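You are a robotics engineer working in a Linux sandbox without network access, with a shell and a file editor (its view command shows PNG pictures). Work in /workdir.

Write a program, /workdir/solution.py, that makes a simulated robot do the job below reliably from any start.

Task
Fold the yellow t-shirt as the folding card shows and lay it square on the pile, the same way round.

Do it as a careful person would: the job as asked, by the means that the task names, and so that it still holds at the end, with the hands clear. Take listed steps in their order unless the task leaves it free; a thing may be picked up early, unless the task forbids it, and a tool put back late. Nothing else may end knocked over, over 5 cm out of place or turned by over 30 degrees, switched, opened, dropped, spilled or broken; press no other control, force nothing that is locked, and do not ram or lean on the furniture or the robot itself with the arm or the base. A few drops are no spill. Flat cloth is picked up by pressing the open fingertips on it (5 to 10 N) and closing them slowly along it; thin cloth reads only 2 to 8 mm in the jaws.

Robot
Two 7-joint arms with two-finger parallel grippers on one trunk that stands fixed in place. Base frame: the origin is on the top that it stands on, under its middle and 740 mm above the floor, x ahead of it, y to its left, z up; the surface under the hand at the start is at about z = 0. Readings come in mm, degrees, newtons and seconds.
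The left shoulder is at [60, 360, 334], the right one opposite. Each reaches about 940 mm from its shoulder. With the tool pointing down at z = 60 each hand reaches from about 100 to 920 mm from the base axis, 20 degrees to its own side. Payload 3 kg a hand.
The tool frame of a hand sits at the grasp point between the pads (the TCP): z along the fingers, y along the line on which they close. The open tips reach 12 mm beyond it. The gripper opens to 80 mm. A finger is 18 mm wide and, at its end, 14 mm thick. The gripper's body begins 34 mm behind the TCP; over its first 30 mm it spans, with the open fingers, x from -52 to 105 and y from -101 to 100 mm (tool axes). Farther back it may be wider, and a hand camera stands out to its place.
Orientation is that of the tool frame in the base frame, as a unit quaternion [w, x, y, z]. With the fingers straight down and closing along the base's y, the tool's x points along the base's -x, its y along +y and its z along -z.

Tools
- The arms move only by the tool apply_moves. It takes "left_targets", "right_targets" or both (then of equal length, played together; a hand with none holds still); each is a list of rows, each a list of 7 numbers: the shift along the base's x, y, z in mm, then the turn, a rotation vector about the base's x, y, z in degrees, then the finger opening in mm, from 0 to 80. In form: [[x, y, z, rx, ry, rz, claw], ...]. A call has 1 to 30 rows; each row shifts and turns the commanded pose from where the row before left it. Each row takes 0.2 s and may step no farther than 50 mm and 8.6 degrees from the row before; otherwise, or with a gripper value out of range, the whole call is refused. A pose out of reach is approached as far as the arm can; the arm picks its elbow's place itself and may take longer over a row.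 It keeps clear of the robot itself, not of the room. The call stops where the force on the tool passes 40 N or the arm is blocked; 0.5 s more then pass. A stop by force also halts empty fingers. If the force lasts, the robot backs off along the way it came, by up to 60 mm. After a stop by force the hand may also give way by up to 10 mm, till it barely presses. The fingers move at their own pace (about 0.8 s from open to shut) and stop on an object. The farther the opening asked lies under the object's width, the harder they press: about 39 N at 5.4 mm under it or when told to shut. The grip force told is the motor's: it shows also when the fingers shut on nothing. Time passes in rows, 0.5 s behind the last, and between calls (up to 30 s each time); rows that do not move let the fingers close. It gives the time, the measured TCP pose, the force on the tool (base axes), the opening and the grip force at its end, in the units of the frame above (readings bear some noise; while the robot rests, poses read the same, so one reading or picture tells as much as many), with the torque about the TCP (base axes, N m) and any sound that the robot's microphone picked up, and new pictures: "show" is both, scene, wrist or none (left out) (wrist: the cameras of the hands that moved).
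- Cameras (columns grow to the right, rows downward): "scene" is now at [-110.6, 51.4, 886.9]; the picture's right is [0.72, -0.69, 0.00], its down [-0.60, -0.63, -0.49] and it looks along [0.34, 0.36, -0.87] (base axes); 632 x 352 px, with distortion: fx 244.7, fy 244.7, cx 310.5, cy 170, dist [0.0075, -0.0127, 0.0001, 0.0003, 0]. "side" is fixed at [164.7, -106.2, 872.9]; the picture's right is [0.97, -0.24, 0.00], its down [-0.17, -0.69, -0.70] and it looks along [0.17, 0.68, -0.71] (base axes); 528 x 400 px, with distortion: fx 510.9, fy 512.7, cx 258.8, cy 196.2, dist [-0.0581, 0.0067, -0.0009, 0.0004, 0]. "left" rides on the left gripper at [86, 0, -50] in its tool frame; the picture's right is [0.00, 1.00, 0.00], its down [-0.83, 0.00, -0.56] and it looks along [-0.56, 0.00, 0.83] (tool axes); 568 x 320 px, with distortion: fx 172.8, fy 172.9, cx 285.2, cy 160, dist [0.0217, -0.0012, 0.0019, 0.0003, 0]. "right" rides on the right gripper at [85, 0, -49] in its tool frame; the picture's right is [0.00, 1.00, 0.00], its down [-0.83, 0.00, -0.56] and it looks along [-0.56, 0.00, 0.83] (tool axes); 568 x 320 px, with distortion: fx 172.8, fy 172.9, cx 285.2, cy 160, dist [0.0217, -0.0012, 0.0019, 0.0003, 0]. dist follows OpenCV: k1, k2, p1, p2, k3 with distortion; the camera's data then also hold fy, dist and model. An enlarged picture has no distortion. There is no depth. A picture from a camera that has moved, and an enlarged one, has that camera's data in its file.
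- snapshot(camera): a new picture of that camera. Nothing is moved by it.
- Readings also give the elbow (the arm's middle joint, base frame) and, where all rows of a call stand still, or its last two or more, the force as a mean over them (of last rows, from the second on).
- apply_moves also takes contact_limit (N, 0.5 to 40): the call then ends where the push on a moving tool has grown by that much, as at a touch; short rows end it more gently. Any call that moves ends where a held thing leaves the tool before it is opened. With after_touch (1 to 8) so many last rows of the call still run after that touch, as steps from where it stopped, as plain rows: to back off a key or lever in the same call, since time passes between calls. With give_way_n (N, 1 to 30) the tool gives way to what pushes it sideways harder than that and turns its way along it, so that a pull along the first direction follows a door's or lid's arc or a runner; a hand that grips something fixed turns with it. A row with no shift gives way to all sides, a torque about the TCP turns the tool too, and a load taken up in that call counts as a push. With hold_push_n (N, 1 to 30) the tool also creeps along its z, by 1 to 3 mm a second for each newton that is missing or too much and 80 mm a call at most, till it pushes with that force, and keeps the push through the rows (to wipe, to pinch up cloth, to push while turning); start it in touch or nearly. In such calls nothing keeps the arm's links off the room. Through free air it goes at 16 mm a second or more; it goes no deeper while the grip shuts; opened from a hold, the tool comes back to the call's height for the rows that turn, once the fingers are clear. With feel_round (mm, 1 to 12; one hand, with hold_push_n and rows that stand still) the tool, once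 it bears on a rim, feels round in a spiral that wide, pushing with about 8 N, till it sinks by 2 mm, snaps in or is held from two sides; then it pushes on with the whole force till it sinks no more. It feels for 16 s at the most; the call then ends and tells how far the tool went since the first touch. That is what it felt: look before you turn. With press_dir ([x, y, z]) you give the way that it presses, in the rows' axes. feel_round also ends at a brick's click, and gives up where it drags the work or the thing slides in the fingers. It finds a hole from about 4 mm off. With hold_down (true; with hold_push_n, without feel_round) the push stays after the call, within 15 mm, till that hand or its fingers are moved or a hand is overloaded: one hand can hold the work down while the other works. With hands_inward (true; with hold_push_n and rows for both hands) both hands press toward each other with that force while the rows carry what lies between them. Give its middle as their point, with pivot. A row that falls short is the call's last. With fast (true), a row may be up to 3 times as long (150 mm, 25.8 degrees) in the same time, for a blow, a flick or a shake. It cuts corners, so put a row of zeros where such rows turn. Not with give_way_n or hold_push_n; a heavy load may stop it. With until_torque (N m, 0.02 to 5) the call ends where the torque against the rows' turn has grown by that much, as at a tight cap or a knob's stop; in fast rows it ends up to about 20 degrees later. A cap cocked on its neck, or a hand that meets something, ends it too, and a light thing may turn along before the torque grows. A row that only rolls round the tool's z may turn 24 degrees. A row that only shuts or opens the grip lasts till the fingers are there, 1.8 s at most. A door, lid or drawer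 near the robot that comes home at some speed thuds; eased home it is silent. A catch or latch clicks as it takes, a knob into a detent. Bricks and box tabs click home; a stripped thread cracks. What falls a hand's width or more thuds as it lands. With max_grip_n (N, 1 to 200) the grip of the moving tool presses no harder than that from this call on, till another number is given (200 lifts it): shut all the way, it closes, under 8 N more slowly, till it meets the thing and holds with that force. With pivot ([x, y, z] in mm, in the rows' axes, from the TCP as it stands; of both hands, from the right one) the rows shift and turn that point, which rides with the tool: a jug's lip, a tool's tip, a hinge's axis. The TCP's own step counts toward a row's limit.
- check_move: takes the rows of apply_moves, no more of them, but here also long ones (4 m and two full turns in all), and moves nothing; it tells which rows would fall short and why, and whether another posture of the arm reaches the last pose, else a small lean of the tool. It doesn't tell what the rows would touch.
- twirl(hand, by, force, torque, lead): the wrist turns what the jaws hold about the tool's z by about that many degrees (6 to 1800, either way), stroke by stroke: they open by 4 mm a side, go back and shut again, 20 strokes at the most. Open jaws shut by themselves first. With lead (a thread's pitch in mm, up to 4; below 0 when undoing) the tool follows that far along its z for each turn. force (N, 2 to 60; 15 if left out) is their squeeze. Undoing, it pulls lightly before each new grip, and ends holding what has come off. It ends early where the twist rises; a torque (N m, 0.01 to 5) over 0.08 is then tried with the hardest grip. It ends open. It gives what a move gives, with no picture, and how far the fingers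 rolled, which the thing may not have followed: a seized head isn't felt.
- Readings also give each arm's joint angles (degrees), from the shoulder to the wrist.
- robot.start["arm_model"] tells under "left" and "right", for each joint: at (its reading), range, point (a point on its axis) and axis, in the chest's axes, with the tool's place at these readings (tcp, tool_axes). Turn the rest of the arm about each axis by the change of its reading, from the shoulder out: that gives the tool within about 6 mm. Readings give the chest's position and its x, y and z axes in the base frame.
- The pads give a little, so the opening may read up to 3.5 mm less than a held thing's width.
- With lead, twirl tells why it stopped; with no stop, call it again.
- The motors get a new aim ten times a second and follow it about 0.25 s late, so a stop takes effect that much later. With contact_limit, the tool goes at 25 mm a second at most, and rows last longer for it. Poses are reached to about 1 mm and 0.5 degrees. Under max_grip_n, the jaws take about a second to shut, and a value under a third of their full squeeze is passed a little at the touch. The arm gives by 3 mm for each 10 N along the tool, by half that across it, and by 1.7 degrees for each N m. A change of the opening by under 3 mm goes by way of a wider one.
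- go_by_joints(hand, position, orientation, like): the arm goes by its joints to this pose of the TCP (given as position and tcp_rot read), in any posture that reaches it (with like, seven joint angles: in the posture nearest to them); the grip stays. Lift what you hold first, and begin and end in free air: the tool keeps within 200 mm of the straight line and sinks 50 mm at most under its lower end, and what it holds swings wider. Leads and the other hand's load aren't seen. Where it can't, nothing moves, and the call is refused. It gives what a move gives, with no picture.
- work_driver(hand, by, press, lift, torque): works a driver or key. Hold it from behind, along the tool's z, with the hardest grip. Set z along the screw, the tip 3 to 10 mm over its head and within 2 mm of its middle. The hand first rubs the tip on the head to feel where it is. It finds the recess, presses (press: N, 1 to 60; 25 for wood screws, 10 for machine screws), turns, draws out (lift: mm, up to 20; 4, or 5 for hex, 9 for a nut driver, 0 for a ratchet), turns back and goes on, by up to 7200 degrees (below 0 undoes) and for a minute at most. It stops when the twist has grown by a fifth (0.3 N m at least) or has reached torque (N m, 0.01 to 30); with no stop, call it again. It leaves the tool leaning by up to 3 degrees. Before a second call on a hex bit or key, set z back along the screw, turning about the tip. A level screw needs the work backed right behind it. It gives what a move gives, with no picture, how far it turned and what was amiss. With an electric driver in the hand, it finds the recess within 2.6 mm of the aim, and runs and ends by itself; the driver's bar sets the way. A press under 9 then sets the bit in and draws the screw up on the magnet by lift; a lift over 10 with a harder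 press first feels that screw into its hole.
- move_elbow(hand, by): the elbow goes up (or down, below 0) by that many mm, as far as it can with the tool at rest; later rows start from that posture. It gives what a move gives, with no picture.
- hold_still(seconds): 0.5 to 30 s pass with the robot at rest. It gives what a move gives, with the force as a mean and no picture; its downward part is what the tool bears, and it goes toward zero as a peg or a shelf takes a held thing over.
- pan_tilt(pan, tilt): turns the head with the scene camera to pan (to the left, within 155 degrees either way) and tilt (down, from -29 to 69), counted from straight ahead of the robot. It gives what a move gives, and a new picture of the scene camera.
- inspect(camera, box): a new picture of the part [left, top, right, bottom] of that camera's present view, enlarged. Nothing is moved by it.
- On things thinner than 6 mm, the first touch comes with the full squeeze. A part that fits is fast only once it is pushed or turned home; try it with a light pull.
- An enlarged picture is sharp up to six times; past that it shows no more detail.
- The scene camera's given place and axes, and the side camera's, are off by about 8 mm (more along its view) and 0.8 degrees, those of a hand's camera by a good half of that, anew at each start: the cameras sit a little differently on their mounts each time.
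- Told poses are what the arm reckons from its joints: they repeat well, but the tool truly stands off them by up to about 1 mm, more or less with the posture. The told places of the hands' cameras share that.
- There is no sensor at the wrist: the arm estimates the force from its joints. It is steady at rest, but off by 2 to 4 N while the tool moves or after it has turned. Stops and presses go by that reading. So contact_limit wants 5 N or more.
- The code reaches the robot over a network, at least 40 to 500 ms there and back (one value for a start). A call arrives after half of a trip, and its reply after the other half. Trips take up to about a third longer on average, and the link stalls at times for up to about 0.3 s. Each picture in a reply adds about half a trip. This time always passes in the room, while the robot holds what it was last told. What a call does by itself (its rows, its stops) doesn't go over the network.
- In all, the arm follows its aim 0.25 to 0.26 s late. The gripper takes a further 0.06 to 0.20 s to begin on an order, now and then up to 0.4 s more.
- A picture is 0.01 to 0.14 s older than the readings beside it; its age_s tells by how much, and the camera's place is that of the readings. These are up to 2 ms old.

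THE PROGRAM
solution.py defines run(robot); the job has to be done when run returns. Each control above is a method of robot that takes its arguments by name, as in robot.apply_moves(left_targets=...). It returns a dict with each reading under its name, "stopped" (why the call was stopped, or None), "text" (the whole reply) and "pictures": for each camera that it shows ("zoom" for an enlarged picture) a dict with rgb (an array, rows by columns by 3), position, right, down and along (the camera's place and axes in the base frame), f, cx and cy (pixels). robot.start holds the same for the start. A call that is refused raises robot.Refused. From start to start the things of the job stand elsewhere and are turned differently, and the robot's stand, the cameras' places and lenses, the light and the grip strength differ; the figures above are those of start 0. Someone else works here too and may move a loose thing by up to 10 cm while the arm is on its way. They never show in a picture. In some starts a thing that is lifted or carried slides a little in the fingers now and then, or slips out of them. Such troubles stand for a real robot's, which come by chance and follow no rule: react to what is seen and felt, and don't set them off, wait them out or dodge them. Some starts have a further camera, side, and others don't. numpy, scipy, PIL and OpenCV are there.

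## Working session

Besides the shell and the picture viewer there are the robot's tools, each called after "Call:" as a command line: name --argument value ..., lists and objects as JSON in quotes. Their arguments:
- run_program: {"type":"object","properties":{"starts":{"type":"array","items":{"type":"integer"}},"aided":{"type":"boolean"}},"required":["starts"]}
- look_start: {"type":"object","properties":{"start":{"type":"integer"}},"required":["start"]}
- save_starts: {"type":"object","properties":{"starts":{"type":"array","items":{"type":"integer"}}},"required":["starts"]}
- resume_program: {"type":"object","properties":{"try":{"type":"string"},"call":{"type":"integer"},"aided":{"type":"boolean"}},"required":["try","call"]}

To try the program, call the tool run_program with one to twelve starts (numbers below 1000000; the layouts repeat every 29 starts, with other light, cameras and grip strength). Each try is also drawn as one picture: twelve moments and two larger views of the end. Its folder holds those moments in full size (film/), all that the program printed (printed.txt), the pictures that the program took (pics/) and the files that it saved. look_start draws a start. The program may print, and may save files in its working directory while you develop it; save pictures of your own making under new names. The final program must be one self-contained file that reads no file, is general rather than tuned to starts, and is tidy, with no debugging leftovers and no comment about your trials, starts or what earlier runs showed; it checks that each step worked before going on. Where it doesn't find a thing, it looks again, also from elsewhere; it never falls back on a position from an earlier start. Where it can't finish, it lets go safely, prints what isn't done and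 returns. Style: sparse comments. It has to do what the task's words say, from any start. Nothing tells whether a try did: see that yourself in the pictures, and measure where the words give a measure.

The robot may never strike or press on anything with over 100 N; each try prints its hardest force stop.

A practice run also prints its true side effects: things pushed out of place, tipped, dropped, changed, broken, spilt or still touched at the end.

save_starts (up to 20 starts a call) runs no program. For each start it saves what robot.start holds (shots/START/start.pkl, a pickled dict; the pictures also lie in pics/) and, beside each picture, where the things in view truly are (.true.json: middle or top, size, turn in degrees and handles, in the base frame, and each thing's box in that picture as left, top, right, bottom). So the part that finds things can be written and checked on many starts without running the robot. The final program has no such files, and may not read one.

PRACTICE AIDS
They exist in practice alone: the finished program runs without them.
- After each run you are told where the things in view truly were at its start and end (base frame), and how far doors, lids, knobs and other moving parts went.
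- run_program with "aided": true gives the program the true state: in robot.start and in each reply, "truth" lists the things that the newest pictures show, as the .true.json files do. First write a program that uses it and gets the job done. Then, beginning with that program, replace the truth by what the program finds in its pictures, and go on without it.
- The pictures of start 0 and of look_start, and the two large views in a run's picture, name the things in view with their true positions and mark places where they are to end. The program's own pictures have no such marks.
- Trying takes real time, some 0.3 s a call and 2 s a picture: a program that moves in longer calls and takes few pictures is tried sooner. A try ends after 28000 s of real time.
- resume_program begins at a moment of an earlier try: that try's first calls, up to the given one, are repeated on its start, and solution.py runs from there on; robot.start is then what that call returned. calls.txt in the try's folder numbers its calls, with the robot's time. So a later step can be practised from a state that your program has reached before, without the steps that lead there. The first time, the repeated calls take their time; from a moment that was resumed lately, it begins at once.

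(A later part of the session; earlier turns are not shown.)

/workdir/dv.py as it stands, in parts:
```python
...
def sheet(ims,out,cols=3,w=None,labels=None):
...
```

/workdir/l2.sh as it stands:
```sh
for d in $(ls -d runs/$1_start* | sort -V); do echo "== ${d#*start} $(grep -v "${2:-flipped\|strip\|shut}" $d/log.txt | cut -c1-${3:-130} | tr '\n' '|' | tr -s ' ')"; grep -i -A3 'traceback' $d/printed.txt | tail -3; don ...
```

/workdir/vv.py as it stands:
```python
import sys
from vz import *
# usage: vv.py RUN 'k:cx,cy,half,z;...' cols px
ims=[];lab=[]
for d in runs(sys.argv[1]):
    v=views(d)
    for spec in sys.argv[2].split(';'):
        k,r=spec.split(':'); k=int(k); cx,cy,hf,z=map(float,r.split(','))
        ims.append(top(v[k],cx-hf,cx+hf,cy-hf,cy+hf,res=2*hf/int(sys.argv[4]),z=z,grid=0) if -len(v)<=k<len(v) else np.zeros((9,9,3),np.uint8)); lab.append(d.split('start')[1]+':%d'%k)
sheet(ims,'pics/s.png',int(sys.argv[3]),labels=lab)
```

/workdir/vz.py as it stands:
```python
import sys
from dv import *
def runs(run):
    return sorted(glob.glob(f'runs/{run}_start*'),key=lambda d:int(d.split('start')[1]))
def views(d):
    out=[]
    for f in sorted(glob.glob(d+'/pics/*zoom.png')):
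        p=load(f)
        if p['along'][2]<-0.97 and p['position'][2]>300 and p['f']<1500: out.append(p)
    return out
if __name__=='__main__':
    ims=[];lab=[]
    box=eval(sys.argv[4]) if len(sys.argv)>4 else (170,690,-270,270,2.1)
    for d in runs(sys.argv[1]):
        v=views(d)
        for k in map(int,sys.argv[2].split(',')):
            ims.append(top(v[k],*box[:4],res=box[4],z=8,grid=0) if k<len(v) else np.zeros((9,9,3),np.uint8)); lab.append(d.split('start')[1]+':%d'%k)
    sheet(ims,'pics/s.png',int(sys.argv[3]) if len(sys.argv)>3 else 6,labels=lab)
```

Call:
run_program --starts '[12,41,70,99,128,157,186,215,244,273,302,331]' --aided true

```text
start 12: the program ran to its end; ended at 55 s after 27 calls; force stops 0; side effects: none; picture: runs/022_start12/film.png
truly, at the start (base frame, mm): yellow t-shirt middle [436.0, 0.0, 2.0], its own corners (two of the hem, then the upper outer ends) [[193.0, 150.0, 2.0], [217.0, -182.0, 2.0], [568.0, -243.0, 3.0], [533.0, 260.0, 3.0]], the middle of its top edge [639.0, 15.0, 2.0], 100% lying open; folding card middle [642.0, 457.0, 107.0], turned -88.0 degrees; leaflet middle [689.0, -500.0, 133.0], turned -90.0 degrees; small wire guard middle [350.0, -410.0, 77.0], turned -90.0 degrees; folded red t-shirt middle [342.0, 416.0, 31.0], turned -102.0 degrees; black thumb nut middle [436.0, -496.0, 70.0], turned -90.0 degrees; spinner nut middle [350.0, -410.0, 61.0], turned -90.0 degrees; folded blue t-shirt middle [351.0, 415.0, 10.0], turned -105.0 degrees; cracked propeller middle [350.0, -410.0, 40.0], turned -70.0 degrees; exhaust fan middle [350.0, -410.0, 37.0], turned -90.0 degrees; black thumb nut middle [264.0, -324.0, 70.0], turned -90.0 degrees
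truly, at the end (base frame, mm): yellow t-shirt middle [444.0, 2.0, 10.0], its own corners (two of the hem, then the upper outer ends) [[219.0, -46.0, 6.0], [240.0, -5.0, 17.0], [561.0, 108.0, 17.0], [570.0, 13.0, 18.0]], the middle of its top edge [556.0, 46.0, 14.0], 47% lying open; small wire guard middle [350.0, -410.0, 77.0], turned -90.0 degrees; spinner nut middle [350.0, -410.0, 61.0], turned -90.0 degrees; black thumb nut middle [436.0, -496.0, 70.0], turned -90.0 degrees; black thumb nut middle [264.0, -324.0, 70.0], turned -90.0 degrees; cracked propeller middle [350.0, -410.0, 40.0], turned -70.0 degrees; exhaust fan middle [350.0, -410.0, 37.0], turned -90.0 degrees; leaflet middle [689.0, -500.0, 133.0], turned -90.0 degrees

start 41: the program ran to its end; ended at 58 s after 27 calls; force stops 0; side effects: none; picture: runs/022_start41/film.png
truly, at the start (base frame, mm): yellow t-shirt middle [436.0, 0.0, 2.0], its own corners (two of the hem, then the upper outer ends) [[193.0, 150.0, 2.0], [217.0, -182.0, 2.0], [568.0, -243.0, 3.0], [533.0, 260.0, 3.0]], the middle of its top edge [639.0, 15.0, 2.0], 100% lying open; leaflet middle [689.0, -500.0, 133.0], turned -90.0 degrees; folding card middle [642.0, 457.0, 107.0], turned -88.0 degrees; black thumb nut middle [436.0, -496.0, 70.0], turned -90.0 degrees; small wire guard middle [350.0, -410.0, 77.0], turned -90.0 degrees; folded red t-shirt middle [342.0, 416.0, 31.0], turned -102.0 degrees; cracked propeller middle [350.0, -410.0, 40.0], turned -70.0 degrees; exhaust fan middle [350.0, -410.0, 37.0], turned -90.0 degrees; folded blue t-shirt middle [351.0, 415.0, 10.0], turned -105.0 degrees; black thumb nut middle [264.0, -324.0, 70.0], turned -90.0 degrees
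truly, at the end (base frame, mm): yellow t-shirt middle [440.0, -1.0, 9.0], its own corners (two of the hem, then the upper outer ends) [[215.0, -63.0, 5.0], [228.0, 13.0, 20.0], [539.0, 95.0, 11.0], [568.0, 20.0, 18.0]], the middle of its top edge [592.0, 29.0, 17.0], 50% lying open; small wire guard middle [350.0, -410.0, 77.0], turned -90.0 degrees; spinner nut middle [350.0, -410.0, 61.0], turned -90.0 degrees; black thumb nut middle [436.0, -496.0, 70.0], turned -90.0 degrees; black thumb nut middle [264.0, -324.0, 70.0], turned -90.0 degrees; cracked propeller middle [350.0, -410.0, 40.0], turned -70.0 degrees; exhaust fan middle [350.0, -410.0, 37.0], turned -90.0 degrees; leaflet middle [689.0, -500.0, 133.0], turned -90.0 degrees

start 70: the program ran to its end; ended at 63 s after 27 calls; force stops 0; side effects: none; picture: runs/022_start70/film.png
truly, at the start (base frame, mm): yellow t-shirt middle [436.0, 1.0, 2.0], its own corners (two of the hem, then the upper outer ends) [[193.0, 150.0, 2.0], [217.0, -182.0, 2.0], [568.0, -243.0, 3.0], [533.0, 260.0, 3.0]], the middle of its top edge [639.0, 15.0, 2.0], 100% lying open; folding card middle [642.0, 457.0, 107.0], turned -88.0 degrees; small wire guard middle [350.0, -410.0, 77.0], turned -90.0 degrees; leaflet middle [689.0, -500.0, 133.0], turned -90.0 degrees; black thumb nut middle [436.0, -496.0, 70.0], turned -90.0 degrees; cracked propeller middle [350.0, -410.0, 40.0], turned -70.0 degrees; exhaust fan middle [350.0, -410.0, 37.0], turned -90.0 degrees; black thumb nut middle [264.0, -324.0, 70.0], turned -90.0 degrees; folded red t-shirt middle [341.0, 416.0, 31.0], turned -102.0 degrees; folded blue t-shirt middle [351.0, 415.0, 10.0], turned -105.0 degrees
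truly, at the end (base frame, mm): yellow t-shirt middle [437.0, -3.0, 8.0], its own corners (two of the hem, then the upper outer ends) [[214.0, -60.0, 5.0], [213.0, 32.0, 17.0], [509.0, 85.0, 14.0], [562.0, 27.0, 15.0]], the middle of its top edge [628.0, 20.0, 2.0], 54% lying open; small wire guard middle [350.0, -410.0, 77.0], turned -90.0 degrees; spinner nut middle [350.0, -410.0, 61.0], turned -90.0 degrees; black thumb nut middle [436.0, -496.0, 70.0], turned -90.0 degrees; black thumb nut middle [264.0, -324.0, 70.0], turned -90.0 degrees; cracked propeller middle [350.0, -410.0, 40.0], turned -70.0 degrees; exhaust fan middle [350.0, -410.0, 37.0], turned -90.0 degrees; leaflet middle [689.0, -500.0, 133.0], turned -90.0 degrees

start 99: the program ran to its end; ended at 55 s after 27 calls; force stops 0; side effects: none; picture: runs/022_start99/film.png
truly, at the start (base frame, mm): yellow t-shirt middle [436.0, 0.0, 2.0], its own corners (two of the hem, then the upper outer ends) [[193.0, 150.0, 2.0], [217.0, -182.0, 2.0], [568.0, -243.0, 3.0], [533.0, 260.0, 3.0]], the middle of its top edge [639.0, 15.0, 2.0], 100% lying open; folding card middle [642.0, 457.0, 107.0], turned -88.0 degrees; leaflet middle [689.0, -500.0, 133.0], turned -90.0 degrees; small wire guard middle [350.0, -410.0, 77.0], turned -90.0 degrees; black thumb nut middle [436.0, -496.0, 70.0], turned -90.0 degrees; cracked propeller middle [350.0, -410.0, 40.0], turned -70.0 degrees; exhaust fan middle [350.0, -410.0, 37.0], turned -90.0 degrees; black thumb nut middle [264.0, -324.0, 70.0], turned -90.0 degrees; folded red t-shirt middle [342.0, 416.0, 31.0], turned -102.0 degrees; folded blue t-shirt middle [351.0, 415.0, 10.0], turned -105.0 degrees
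truly, at the end (base frame, mm): yellow t-shirt middle [441.0, -8.0, 11.0], its own corners (two of the hem, then the upper outer ends) [[218.0, -53.0, 6.0], [234.0, 8.0, 9.0], [559.0, 35.0, 36.0], [564.0, 12.0, 17.0]], the middle of its top edge [568.0, 35.0, 15.0], 47% lying open; small wire guard middle [350.0, -410.0, 77.0], turned -90.0 degrees; spinner nut middle [350.0, -410.0, 61.0], turned -90.0 degrees; black thumb nut middle [436.0, -496.0, 70.0], turned -90.0 degrees; black thumb nut middle [264.0, -324.0, 70.0], turned -90.0 degrees; cracked propeller middle [350.0, -410.0, 40.0], turned -70.0 degrees; exhaust fan middle [350.0, -410.0, 37.0], turned -90.0 degrees; leaflet middle [689.0, -500.0, 133.0], turned -90.0 degrees

start 128: the program ran to its end; ended at 62 s after 27 calls; force stops 0; side effects: none; picture: runs/022_start128/film.png
truly, at the start (base frame, mm): yellow t-shirt middle [436.0, 0.0, 2.0], its own corners (two of the hem, then the upper outer ends) [[193.0, 150.0, 2.0], [217.0, -182.0, 2.0], [568.0, -243.0, 3.0], [533.0, 260.0, 3.0]], the middle of its top edge [639.0, 15.0, 2.0], 100% lying open; leaflet middle [689.0, -500.0, 133.0], turned -90.0 degrees; folding card middle [642.0, 457.0, 107.0], turned -88.0 degrees; black thumb nut middle [436.0, -496.0, 70.0], turned -90.0 degrees; small wire guard middle [350.0, -410.0, 77.0], turned -90.0 degrees; spinner nut middle [350.0, -410.0, 61.0], turned -90.0 degrees; cracked propeller middle [350.0, -410.0, 40.0], turned -70.0 degrees; exhaust fan middle [350.0, -410.0, 37.0], turned -90.0 degrees; folded red t-shirt middle [342.0, 416.0, 31.0], turned -102.0 degrees; folded blue t-shirt middle [351.0, 415.0, 10.0], turned -105.0 degrees; black thumb nut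 middle [264.0, -324.0, 70.0], turned -90.0 degrees
truly, at the end (base frame, mm): yellow t-shirt middle [440.0, -13.0, 10.0], its own corners (two of the hem, then the upper outer ends) [[219.0, -58.0, 5.0], [229.0, 5.0, 10.0], [544.0, 41.0, 30.0], [565.0, 8.0, 23.0]], the middle of its top edge [567.0, 34.0, 14.0], 51% lying open; small wire guard middle [350.0, -410.0, 77.0], turned -90.0 degrees; spinner nut middle [350.0, -410.0, 61.0], turned -90.0 degrees; black thumb nut middle [436.0, -496.0, 70.0], turned -90.0 degrees; black thumb nut middle [264.0, -324.0, 70.0], turned -90.0 degrees; cracked propeller middle [350.0, -410.0, 40.0], turned -70.0 degrees; exhaust fan middle [350.0, -410.0, 37.0], turned -90.0 degrees; leaflet middle [689.0, -500.0, 133.0], turned -90.0 degrees

start 157: the program ran to its end; ended at 54 s after 27 calls; force stops 0; side effects: none; picture: runs/022_start157/film.png
truly, at the start (base frame, mm): yellow t-shirt middle [436.0, 0.0, 2.0], its own corners (two of the hem, then the upper outer ends) [[193.0, 150.0, 2.0], [217.0, -182.0, 2.0], [568.0, -243.0, 3.0], [533.0, 260.0, 3.0]], the middle of its top edge [639.0, 15.0, 2.0], 100% lying open; leaflet middle [689.0, -500.0, 133.0], turned -90.0 degrees; folding card middle [642.0, 457.0, 107.0], turned -88.0 degrees; folded red t-shirt middle [342.0, 416.0, 31.0], turned -102.0 degrees; folded blue t-shirt middle [351.0, 415.0, 10.0], turned -105.0 degrees; small wire guard middle [350.0, -410.0, 77.0], turned -90.0 degrees; cracked propeller middle [350.0, -410.0, 40.0], turned -70.0 degrees; exhaust fan middle [350.0, -410.0, 37.0], turned -90.0 degrees; black thumb nut middle [264.0, -324.0, 70.0], turned -90.0 degrees
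truly, at the end (base frame, mm): yellow t-shirt middle [439.0, -17.0, 9.0], its own corners (two of the hem, then the upper outer ends) [[217.0, -62.0, 5.0], [211.0, 16.0, 18.0], [518.0, 23.0, 30.0], [566.0, 25.0, 12.0]], the middle of its top edge [634.0, -6.0, 2.0], 54% lying open; small wire guard middle [350.0, -410.0, 77.0], turned -90.0 degrees; spinner nut middle [350.0, -410.0, 61.0], turned -90.0 degrees; black thumb nut middle [436.0, -496.0, 70.0], turned -90.0 degrees; black thumb nut middle [264.0, -324.0, 70.0], turned -90.0 degrees; cracked propeller middle [350.0, -410.0, 40.0], turned -70.0 degrees; exhaust fan middle [350.0, -410.0, 37.0], turned -90.0 degrees; leaflet middle [689.0, -500.0, 133.0], turned -90.0 degrees

start 186: the program ran to its end; ended at 55 s after 27 calls; force stops 0; side effects: none; picture: runs/022_start186/film.png
truly, at the start (base frame, mm): yellow t-shirt middle [436.0, 0.0, 2.0], its own corners (two of the hem, then the upper outer ends) [[193.0, 150.0, 2.0], [217.0, -182.0, 2.0], [568.0, -243.0, 3.0], [533.0, 260.0, 3.0]], the middle of its top edge [639.0, 15.0, 2.0], 100% lying open; folding card middle [642.0, 457.0, 107.0], turned -88.0 degrees; small wire guard middle [350.0, -410.0, 77.0], turned -90.0 degrees; black thumb nut middle [264.0, -324.0, 70.0], turned -90.0 degrees; cracked propeller middle [350.0, -410.0, 40.0], turned -70.0 degrees; black thumb nut middle [436.0, -496.0, 70.0], turned -90.0 degrees; exhaust fan middle [350.0, -410.0, 37.0], turned -90.0 degrees; folded red t-shirt middle [342.0, 416.0, 31.0], turned -102.0 degrees; folded blue t-shirt middle [351.0, 415.0, 10.0], turned -105.0 degrees; leaflet middle [689.0, -500.0, 133.0], turned -90.0 degrees
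truly, at the end (base frame, mm): yellow t-shirt middle [443.0, 3.0, 10.0], its own corners (two of the hem, then the upper outer ends) [[216.0, -58.0, 11.0], [228.0, 94.0, 14.0], [522.0, 65.0, 25.0], [562.0, 12.0, 11.0]], the middle of its top edge [582.0, 17.0, 1.0], 53% lying open; small wire guard middle [350.0, -410.0, 77.0], turned -90.0 degrees; spinner nut middle [350.0, -410.0, 61.0], turned -90.0 degrees; black thumb nut middle [436.0, -496.0, 70.0], turned -90.0 degrees; black thumb nut middle [264.0, -324.0, 70.0], turned -90.0 degrees; cracked propeller middle [350.0, -410.0, 40.0], turned -70.0 degrees; exhaust fan middle [350.0, -410.0, 37.0], turned -90.0 degrees; leaflet middle [689.0, -500.0, 133.0], turned -90.0 degrees

start 215: the program ran to its end; ended at 56 s after 28 calls; force stops 0; side effects: none; picture: runs/022_start215/film.png
truly, at the start (base frame, mm): yellow t-shirt middle [436.0, 1.0, 2.0], its own corners (two of the hem, then the upper outer ends) [[193.0, 150.0, 2.0], [217.0, -182.0, 2.0], [568.0, -243.0, 3.0], [533.0, 260.0, 3.0]], the middle of its top edge [639.0, 15.0, 2.0], 100% lying open; folding card middle [642.0, 457.0, 107.0], turned -88.0 degrees; small wire guard middle [350.0, -410.0, 77.0], turned -90.0 degrees; black thumb nut middle [436.0, -496.0, 70.0], turned -90.0 degrees; leaflet middle [689.0, -500.0, 133.0], turned -90.0 degrees; cracked propeller middle [350.0, -410.0, 40.0], turned -70.0 degrees; exhaust fan middle [350.0, -410.0, 37.0], turned -90.0 degrees; black thumb nut middle [264.0, -324.0, 70.0], turned -90.0 degrees; folded red t-shirt middle [341.0, 416.0, 31.0], turned -102.0 degrees; folded blue t-shirt middle [351.0, 415.0, 10.0], turned -105.0 degrees
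truly, at the end (base frame, mm): yellow t-shirt middle [441.0, 2.0, 9.0], its own corners (two of the hem, then the upper outer ends) [[219.0, -53.0, 8.0], [222.0, 100.0, 3.0], [522.0, 86.0, 33.0], [564.0, 32.0, 18.0]], the middle of its top edge [607.0, 22.0, 2.0], 56% lying open; small wire guard middle [350.0, -410.0, 77.0], turned -90.0 degrees; spinner nut middle [350.0, -410.0, 61.0], turned -90.0 degrees; black thumb nut middle [436.0, -496.0, 70.0], turned -90.0 degrees; black thumb nut middle [264.0, -324.0, 70.0], turned -90.0 degrees; cracked propeller middle [350.0, -410.0, 40.0], turned -70.0 degrees; exhaust fan middle [350.0, -410.0, 37.0], turned -90.0 degrees; leaflet middle [689.0, -500.0, 133.0], turned -90.0 degrees

start 244: the program ran to its end; ended at 55 s after 28 calls; force stops 0; side effects: none; picture: runs/022_start244/film.png
truly, at the start (base frame, mm): yellow t-shirt middle [436.0, 0.0, 2.0], its own corners (two of the hem, then the upper outer ends) [[193.0, 150.0, 2.0], [217.0, -182.0, 2.0], [568.0, -243.0, 3.0], [533.0, 260.0, 3.0]], the middle of its top edge [639.0, 15.0, 2.0], 100% lying open; folding card middle [642.0, 457.0, 107.0], turned -88.0 degrees; small wire guard middle [350.0, -410.0, 77.0], turned -90.0 degrees; spinner nut middle [350.0, -410.0, 61.0], turned -90.0 degrees; black thumb nut middle [264.0, -324.0, 70.0], turned -90.0 degrees; folded red t-shirt middle [342.0, 416.0, 31.0], turned -102.0 degrees; cracked propeller middle [350.0, -410.0, 40.0], turned -70.0 degrees; exhaust fan middle [350.0, -410.0, 37.0], turned -90.0 degrees; black thumb nut middle [436.0, -496.0, 70.0], turned -90.0 degrees; folded blue t-shirt middle [351.0, 415.0, 10.0], turned -105.0 degrees; leaflet middle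 [689.0, -500.0, 133.0], turned -90.0 degrees
truly, at the end (base frame, mm): yellow t-shirt middle [437.0, -7.0, 9.0], its own corners (two of the hem, then the upper outer ends) [[217.0, -69.0, 7.0], [210.0, 54.0, 14.0], [508.0, 43.0, 24.0], [558.0, 26.0, 17.0]], the middle of its top edge [615.0, 11.0, 2.0], 55% lying open; small wire guard middle [350.0, -410.0, 77.0], turned -90.0 degrees; spinner nut middle [350.0, -410.0, 61.0], turned -90.0 degrees; black thumb nut middle [436.0, -496.0, 70.0], turned -90.0 degrees; black thumb nut middle [264.0, -324.0, 70.0], turned -90.0 degrees; cracked propeller middle [350.0, -410.0, 40.0], turned -70.0 degrees; exhaust fan middle [350.0, -410.0, 37.0], turned -90.0 degrees; leaflet middle [689.0, -500.0, 133.0], turned -90.0 degrees

start 273: the program ran to its end; ended at 57 s after 27 calls; force stops 0; side effects: none; picture: runs/022_start273/film.png
truly, at the start (base frame, mm): yellow t-shirt middle [436.0, 0.0, 2.0], its own corners (two of the hem, then the upper outer ends) [[193.0, 150.0, 2.0], [217.0, -182.0, 2.0], [568.0, -243.0, 3.0], [533.0, 260.0, 3.0]], the middle of its top edge [639.0, 15.0, 2.0], 100% lying open; small wire guard middle [350.0, -410.0, 77.0], turned -90.0 degrees; folding card middle [642.0, 457.0, 107.0], turned -88.0 degrees; black thumb nut middle [436.0, -496.0, 70.0], turned -90.0 degrees; leaflet middle [689.0, -500.0, 133.0], turned -90.0 degrees; cracked propeller middle [350.0, -410.0, 40.0], turned -70.0 degrees; exhaust fan middle [350.0, -410.0, 37.0], turned -90.0 degrees; black thumb nut middle [264.0, -324.0, 70.0], turned -90.0 degrees; folded red t-shirt middle [342.0, 416.0, 31.0], turned -102.0 degrees; folded blue t-shirt middle [351.0, 415.0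, 10.0], turned -105.0 degrees
truly, at the end (base frame, mm): yellow t-shirt middle [440.0, 8.0, 10.0], its own corners (two of the hem, then the upper outer ends) [[219.0, -47.0, 11.0], [230.0, 106.0, 2.0], [560.0, 122.0, 1.0], [563.0, 22.0, 23.0]], the middle of its top edge [551.0, 32.0, 32.0], 56% lying open; small wire guard middle [350.0, -410.0, 77.0], turned -90.0 degrees; spinner nut middle [350.0, -410.0, 61.0], turned -90.0 degrees; black thumb nut middle [436.0, -496.0, 70.0], turned -90.0 degrees; black thumb nut middle [264.0, -324.0, 70.0], turned -90.0 degrees; cracked propeller middle [350.0, -410.0, 40.0], turned -70.0 degrees; exhaust fan middle [350.0, -410.0, 37.0], turned -90.0 degrees; leaflet middle [689.0, -500.0, 133.0], turned -90.0 degrees

start 302: the program ran to its end; ended at 65 s after 27 calls; force stops 0; side effects: none; picture: runs/022_start302/film.png
truly, at the start (base frame, mm): yellow t-shirt middle [436.0, 0.0, 2.0], its own corners (two of the hem, then the upper outer ends) [[193.0, 150.0, 2.0], [217.0, -182.0, 2.0], [568.0, -243.0, 3.0], [533.0, 260.0, 3.0]], the middle of its top edge [639.0, 15.0, 2.0], 100% lying open; leaflet middle [689.0, -500.0, 133.0], turned -90.0 degrees; black thumb nut middle [436.0, -496.0, 70.0], turned -90.0 degrees; small wire guard middle [350.0, -410.0, 77.0], turned -90.0 degrees; folding card middle [642.0, 457.0, 107.0], turned -88.0 degrees; cracked propeller middle [350.0, -410.0, 40.0], turned -70.0 degrees; exhaust fan middle [350.0, -410.0, 37.0], turned -90.0 degrees; black thumb nut middle [264.0, -324.0, 70.0], turned -90.0 degrees; folded red t-shirt middle [342.0, 416.0, 31.0], turned -102.0 degrees; folded blue t-shirt middle [351.0, 415.0, 10.0], turned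 -105.0 degrees; scrap tray middle [472.0, -650.0, 13.0], turned -90.0 degrees
truly, at the end (base frame, mm): yellow t-shirt middle [436.0, 3.0, 9.0], its own corners (two of the hem, then the upper outer ends) [[215.0, -57.0, 9.0], [218.0, 95.0, 2.0], [531.0, 114.0, 1.0], [563.0, 14.0, 21.0]], the middle of its top edge [560.0, 28.0, 30.0], 57% lying open; small wire guard middle [350.0, -410.0, 77.0], turned -90.0 degrees; spinner nut middle [350.0, -410.0, 61.0], turned -90.0 degrees; black thumb nut middle [436.0, -496.0, 70.0], turned -90.0 degrees; black thumb nut middle [264.0, -324.0, 70.0], turned -90.0 degrees; cracked propeller middle [350.0, -410.0, 40.0], turned -70.0 degrees; exhaust fan middle [350.0, -410.0, 37.0], turned -90.0 degrees; leaflet middle [689.0, -500.0, 133.0], turned -90.0 degrees

start 331: the program ran to its end; ended at 61 s after 27 calls; force stops 0; side effects: none; picture: runs/022_start331/film.png
truly, at the start (base frame, mm): yellow t-shirt middle [436.0, 0.0, 2.0], its own corners (two of the hem, then the upper outer ends) [[193.0, 150.0, 2.0], [217.0, -182.0, 2.0], [568.0, -243.0, 3.0], [533.0, 260.0, 3.0]], the middle of its top edge [639.0, 15.0, 2.0], 100% lying open; leaflet middle [689.0, -500.0, 133.0], turned -90.0 degrees; folding card middle [642.0, 457.0, 107.0], turned -88.0 degrees; black thumb nut middle [436.0, -496.0, 70.0], turned -90.0 degrees; small wire guard middle [350.0, -410.0, 77.0], turned -90.0 degrees; cracked propeller middle [350.0, -410.0, 40.0], turned -70.0 degrees; exhaust fan middle [350.0, -410.0, 37.0], turned -90.0 degrees; folded red t-shirt middle [342.0, 416.0, 31.0], turned -102.0 degrees; folded blue t-shirt middle [351.0, 415.0, 10.0], turned -105.0 degrees; black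 thumb nut middle [264.0, -324.0, 70.0], turned -90.0 degrees
truly, at the end (base frame, mm): yellow t-shirt middle [438.0, 4.0, 8.0], its own corners (two of the hem, then the upper outer ends) [[221.0, -48.0, 8.0], [207.0, 71.0, 2.0], [518.0, 117.0, 1.0], [565.0, 26.0, 24.0]], the middle of its top edge [609.0, 1.0, 2.0], 60% lying open; small wire guard middle [350.0, -410.0, 77.0], turned -90.0 degrees; spinner nut middle [350.0, -410.0, 61.0], turned -90.0 degrees; black thumb nut middle [436.0, -496.0, 70.0], turned -90.0 degrees; black thumb nut middle [264.0, -324.0, 70.0], turned -90.0 degrees; cracked propeller middle [350.0, -410.0, 40.0], turned -70.0 degrees; exhaust fan middle [350.0, -410.0, 37.0], turned -90.0 degrees; leaflet middle [689.0, -500.0, 133.0], turned -90.0 degrees
```

```bash
cd /workdir; ./l2.sh 022; python vv.py 022 '0:420,30,260,4;1:420,0,260,10' 6 300
```

```text
== 12 {'tilt': 0, 'top': 420, 's0': -240} {'l': (32, 40, 45, 55)}| axis 6.0 len 415 side [276. 266. 245.] tip 326 262 collar 210 65 fold [ 13. -4. 151.]| width [168. 180. 188. 193. 50.] top 48.0|
== 41 {'tilt': 0.25, 'top': 420, 's0': -240} {'l': (45, 45, 58, 60)}| axis 8.3 len 420 side [269. 262. 238.] tip 321 263 collar 174 64 fold [ 7. -3. 119.]| !! 54.5 ['stopped in row 14 (left hand): the arm was blocked (forearm on something outside); the commanded pose is now the meas| width [179. 190. 189. 183. 63.] top 46.0|
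== 70 {'tilt': 0.5, 'top': 420, 's0': -240} {'l': (32, 40, 45, 55), 'dep': 28}| axis 7.4 len 442 side [252. 256. 244.] tip 323 278 collar 104 130 fold [ -0. 0. -11.]| width [195. 199. 189. 185. 191.] top 35.0|
== 99 {'tilt': 0, 'top': 450, 's0': -240} {'l': (15, 30, 32, 48)}| axis 3.6 len 415 side [271. 261. 237.] tip 330 279 collar 189 61 fold [ 8. -5. 14.]| width [176. 187. 192. 185. 54.] top 42.0|
== 128 {'tilt': 0.25, 'top': 450, 's0': -240} {'l': (32, 40, 45, 55)}| axis 6.5 len 418 side [267. 258. 242.] tip 322 284 collar 180 53 fold [ 8. -6. 81.]| width [177. 191. 202. 195. 47.] top 38.0|
== 157 {'tilt': 0.5, 'top': 450, 's0': -240} {'l': (45, 45, 58, 60)}| axis 7.0 len 434 side [248. 245. 236.] tip 313 293 collar 89 129 fold [ 3. -1. 5.]| width [187. 188. 190. 185. 176.] top 47.0|
== 186 {'tilt': 0, 'top': 480, 's0': -240} {'l': (32, 40, 45, 55), 'dep': 28}| axis 2.5 len 412 side [248. 240. 229.] tip 305 279 collar 164 61 fold [ 2. -3. 129.]| width [205. 204. 201. 195. 62.] top 44.0|
== 215 {'tilt': 0.25, 'top': 480, 's0': -240} {'l': (15, 30, 32, 48)}| axis 7.1 len 411 side [243. 227. 203.] tip 317 254 collar 124 99 fold [ 5. -3. 27.]| width [218. 221. 205. 200. 133.] top 41.0|
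== 244 {'tilt': 0.5, 'top': 480, 's0': -240} {'l': (32, 40, 45, 55)}| axis 5.7 len 437 side [246. 236. 225.] tip 303 281 collar 148 28 fold [ 3. -4. 6.]| width [201. 202. 201. 205. 181.] top 34.0|
== 273 {'tilt': 0, 'top': 450, 's0': -190} {'l': (45, 45, 58, 60)}| axis 3.4 len 395 side [242. 230. 208.] tip 332 230 collar 181 45 fold [ 7. -4. 165.]| width [218. 227. 216. 237. 15.] top 50.0|
== 302 {'tilt': 0.25, 'top': 450, 's0': -190} {'l': (32, 40, 45, 55), 'dep': 28}| axis 5.3 len 404 side [242. 229. 212.] tip 324 240 collar 170 39 fold [-0. -2. 15.]| width [231. 223. 213. 244. 42.] top 44.0|
== 331 {'tilt': 0.5, 'top': 450, 's0': -190} {'l': (15, 30, 32, 48)}| axis 4.8 len 430 side [229. 225. 225.] tip 318 251 collar 139 36 fold [ 2. -1. 70.]| width [209. 214. 215. 237. 102.] top 41.0|
```

View /workdir/pics/s.png

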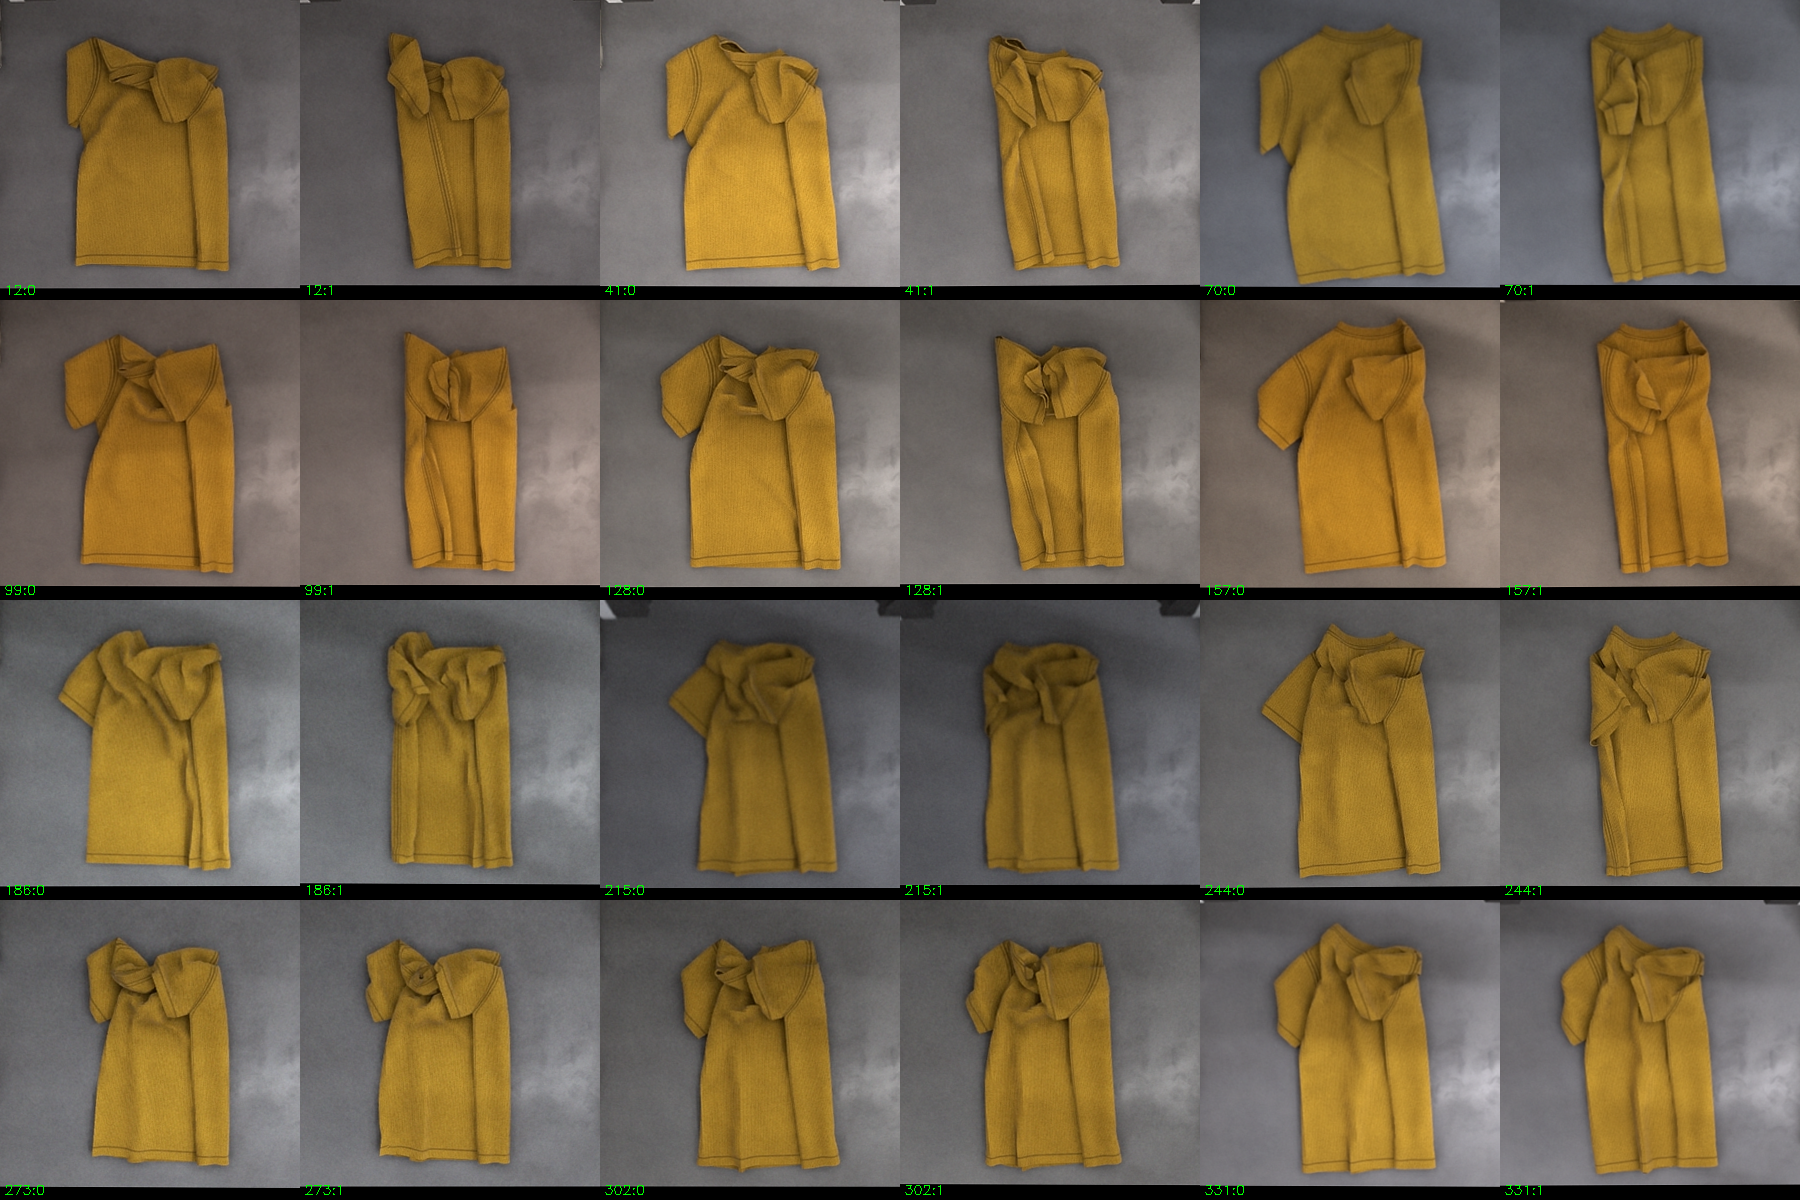

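```bash
cd /workdir; python vv.py 016 '-1:330,370,200,55' 6 250; cp pics/s.png pics/t.png; python - <<'EOF'
from dv import *
ims=[];lab=[]
for s in (41,186,215,302,331,244):
    f=sorted(glob.glob(f'runs/016_start{s}/pics/*scene.png'))[-1]
    ims.append(np.array(Image.open(f).convert('RGB')));lab.append(s)
sheet(ims,'pics/t2.png',3,w=500,labels=lab)
a=Image.open('pics/t.png');b=Image.open('pics/t2.png');c=Image.new('RGB',(1500,a.height+b.height));c.paste(a);c.paste(b,(0,a.height));c.save('pics/s.png')
EOF
```

```text
(no output)
```

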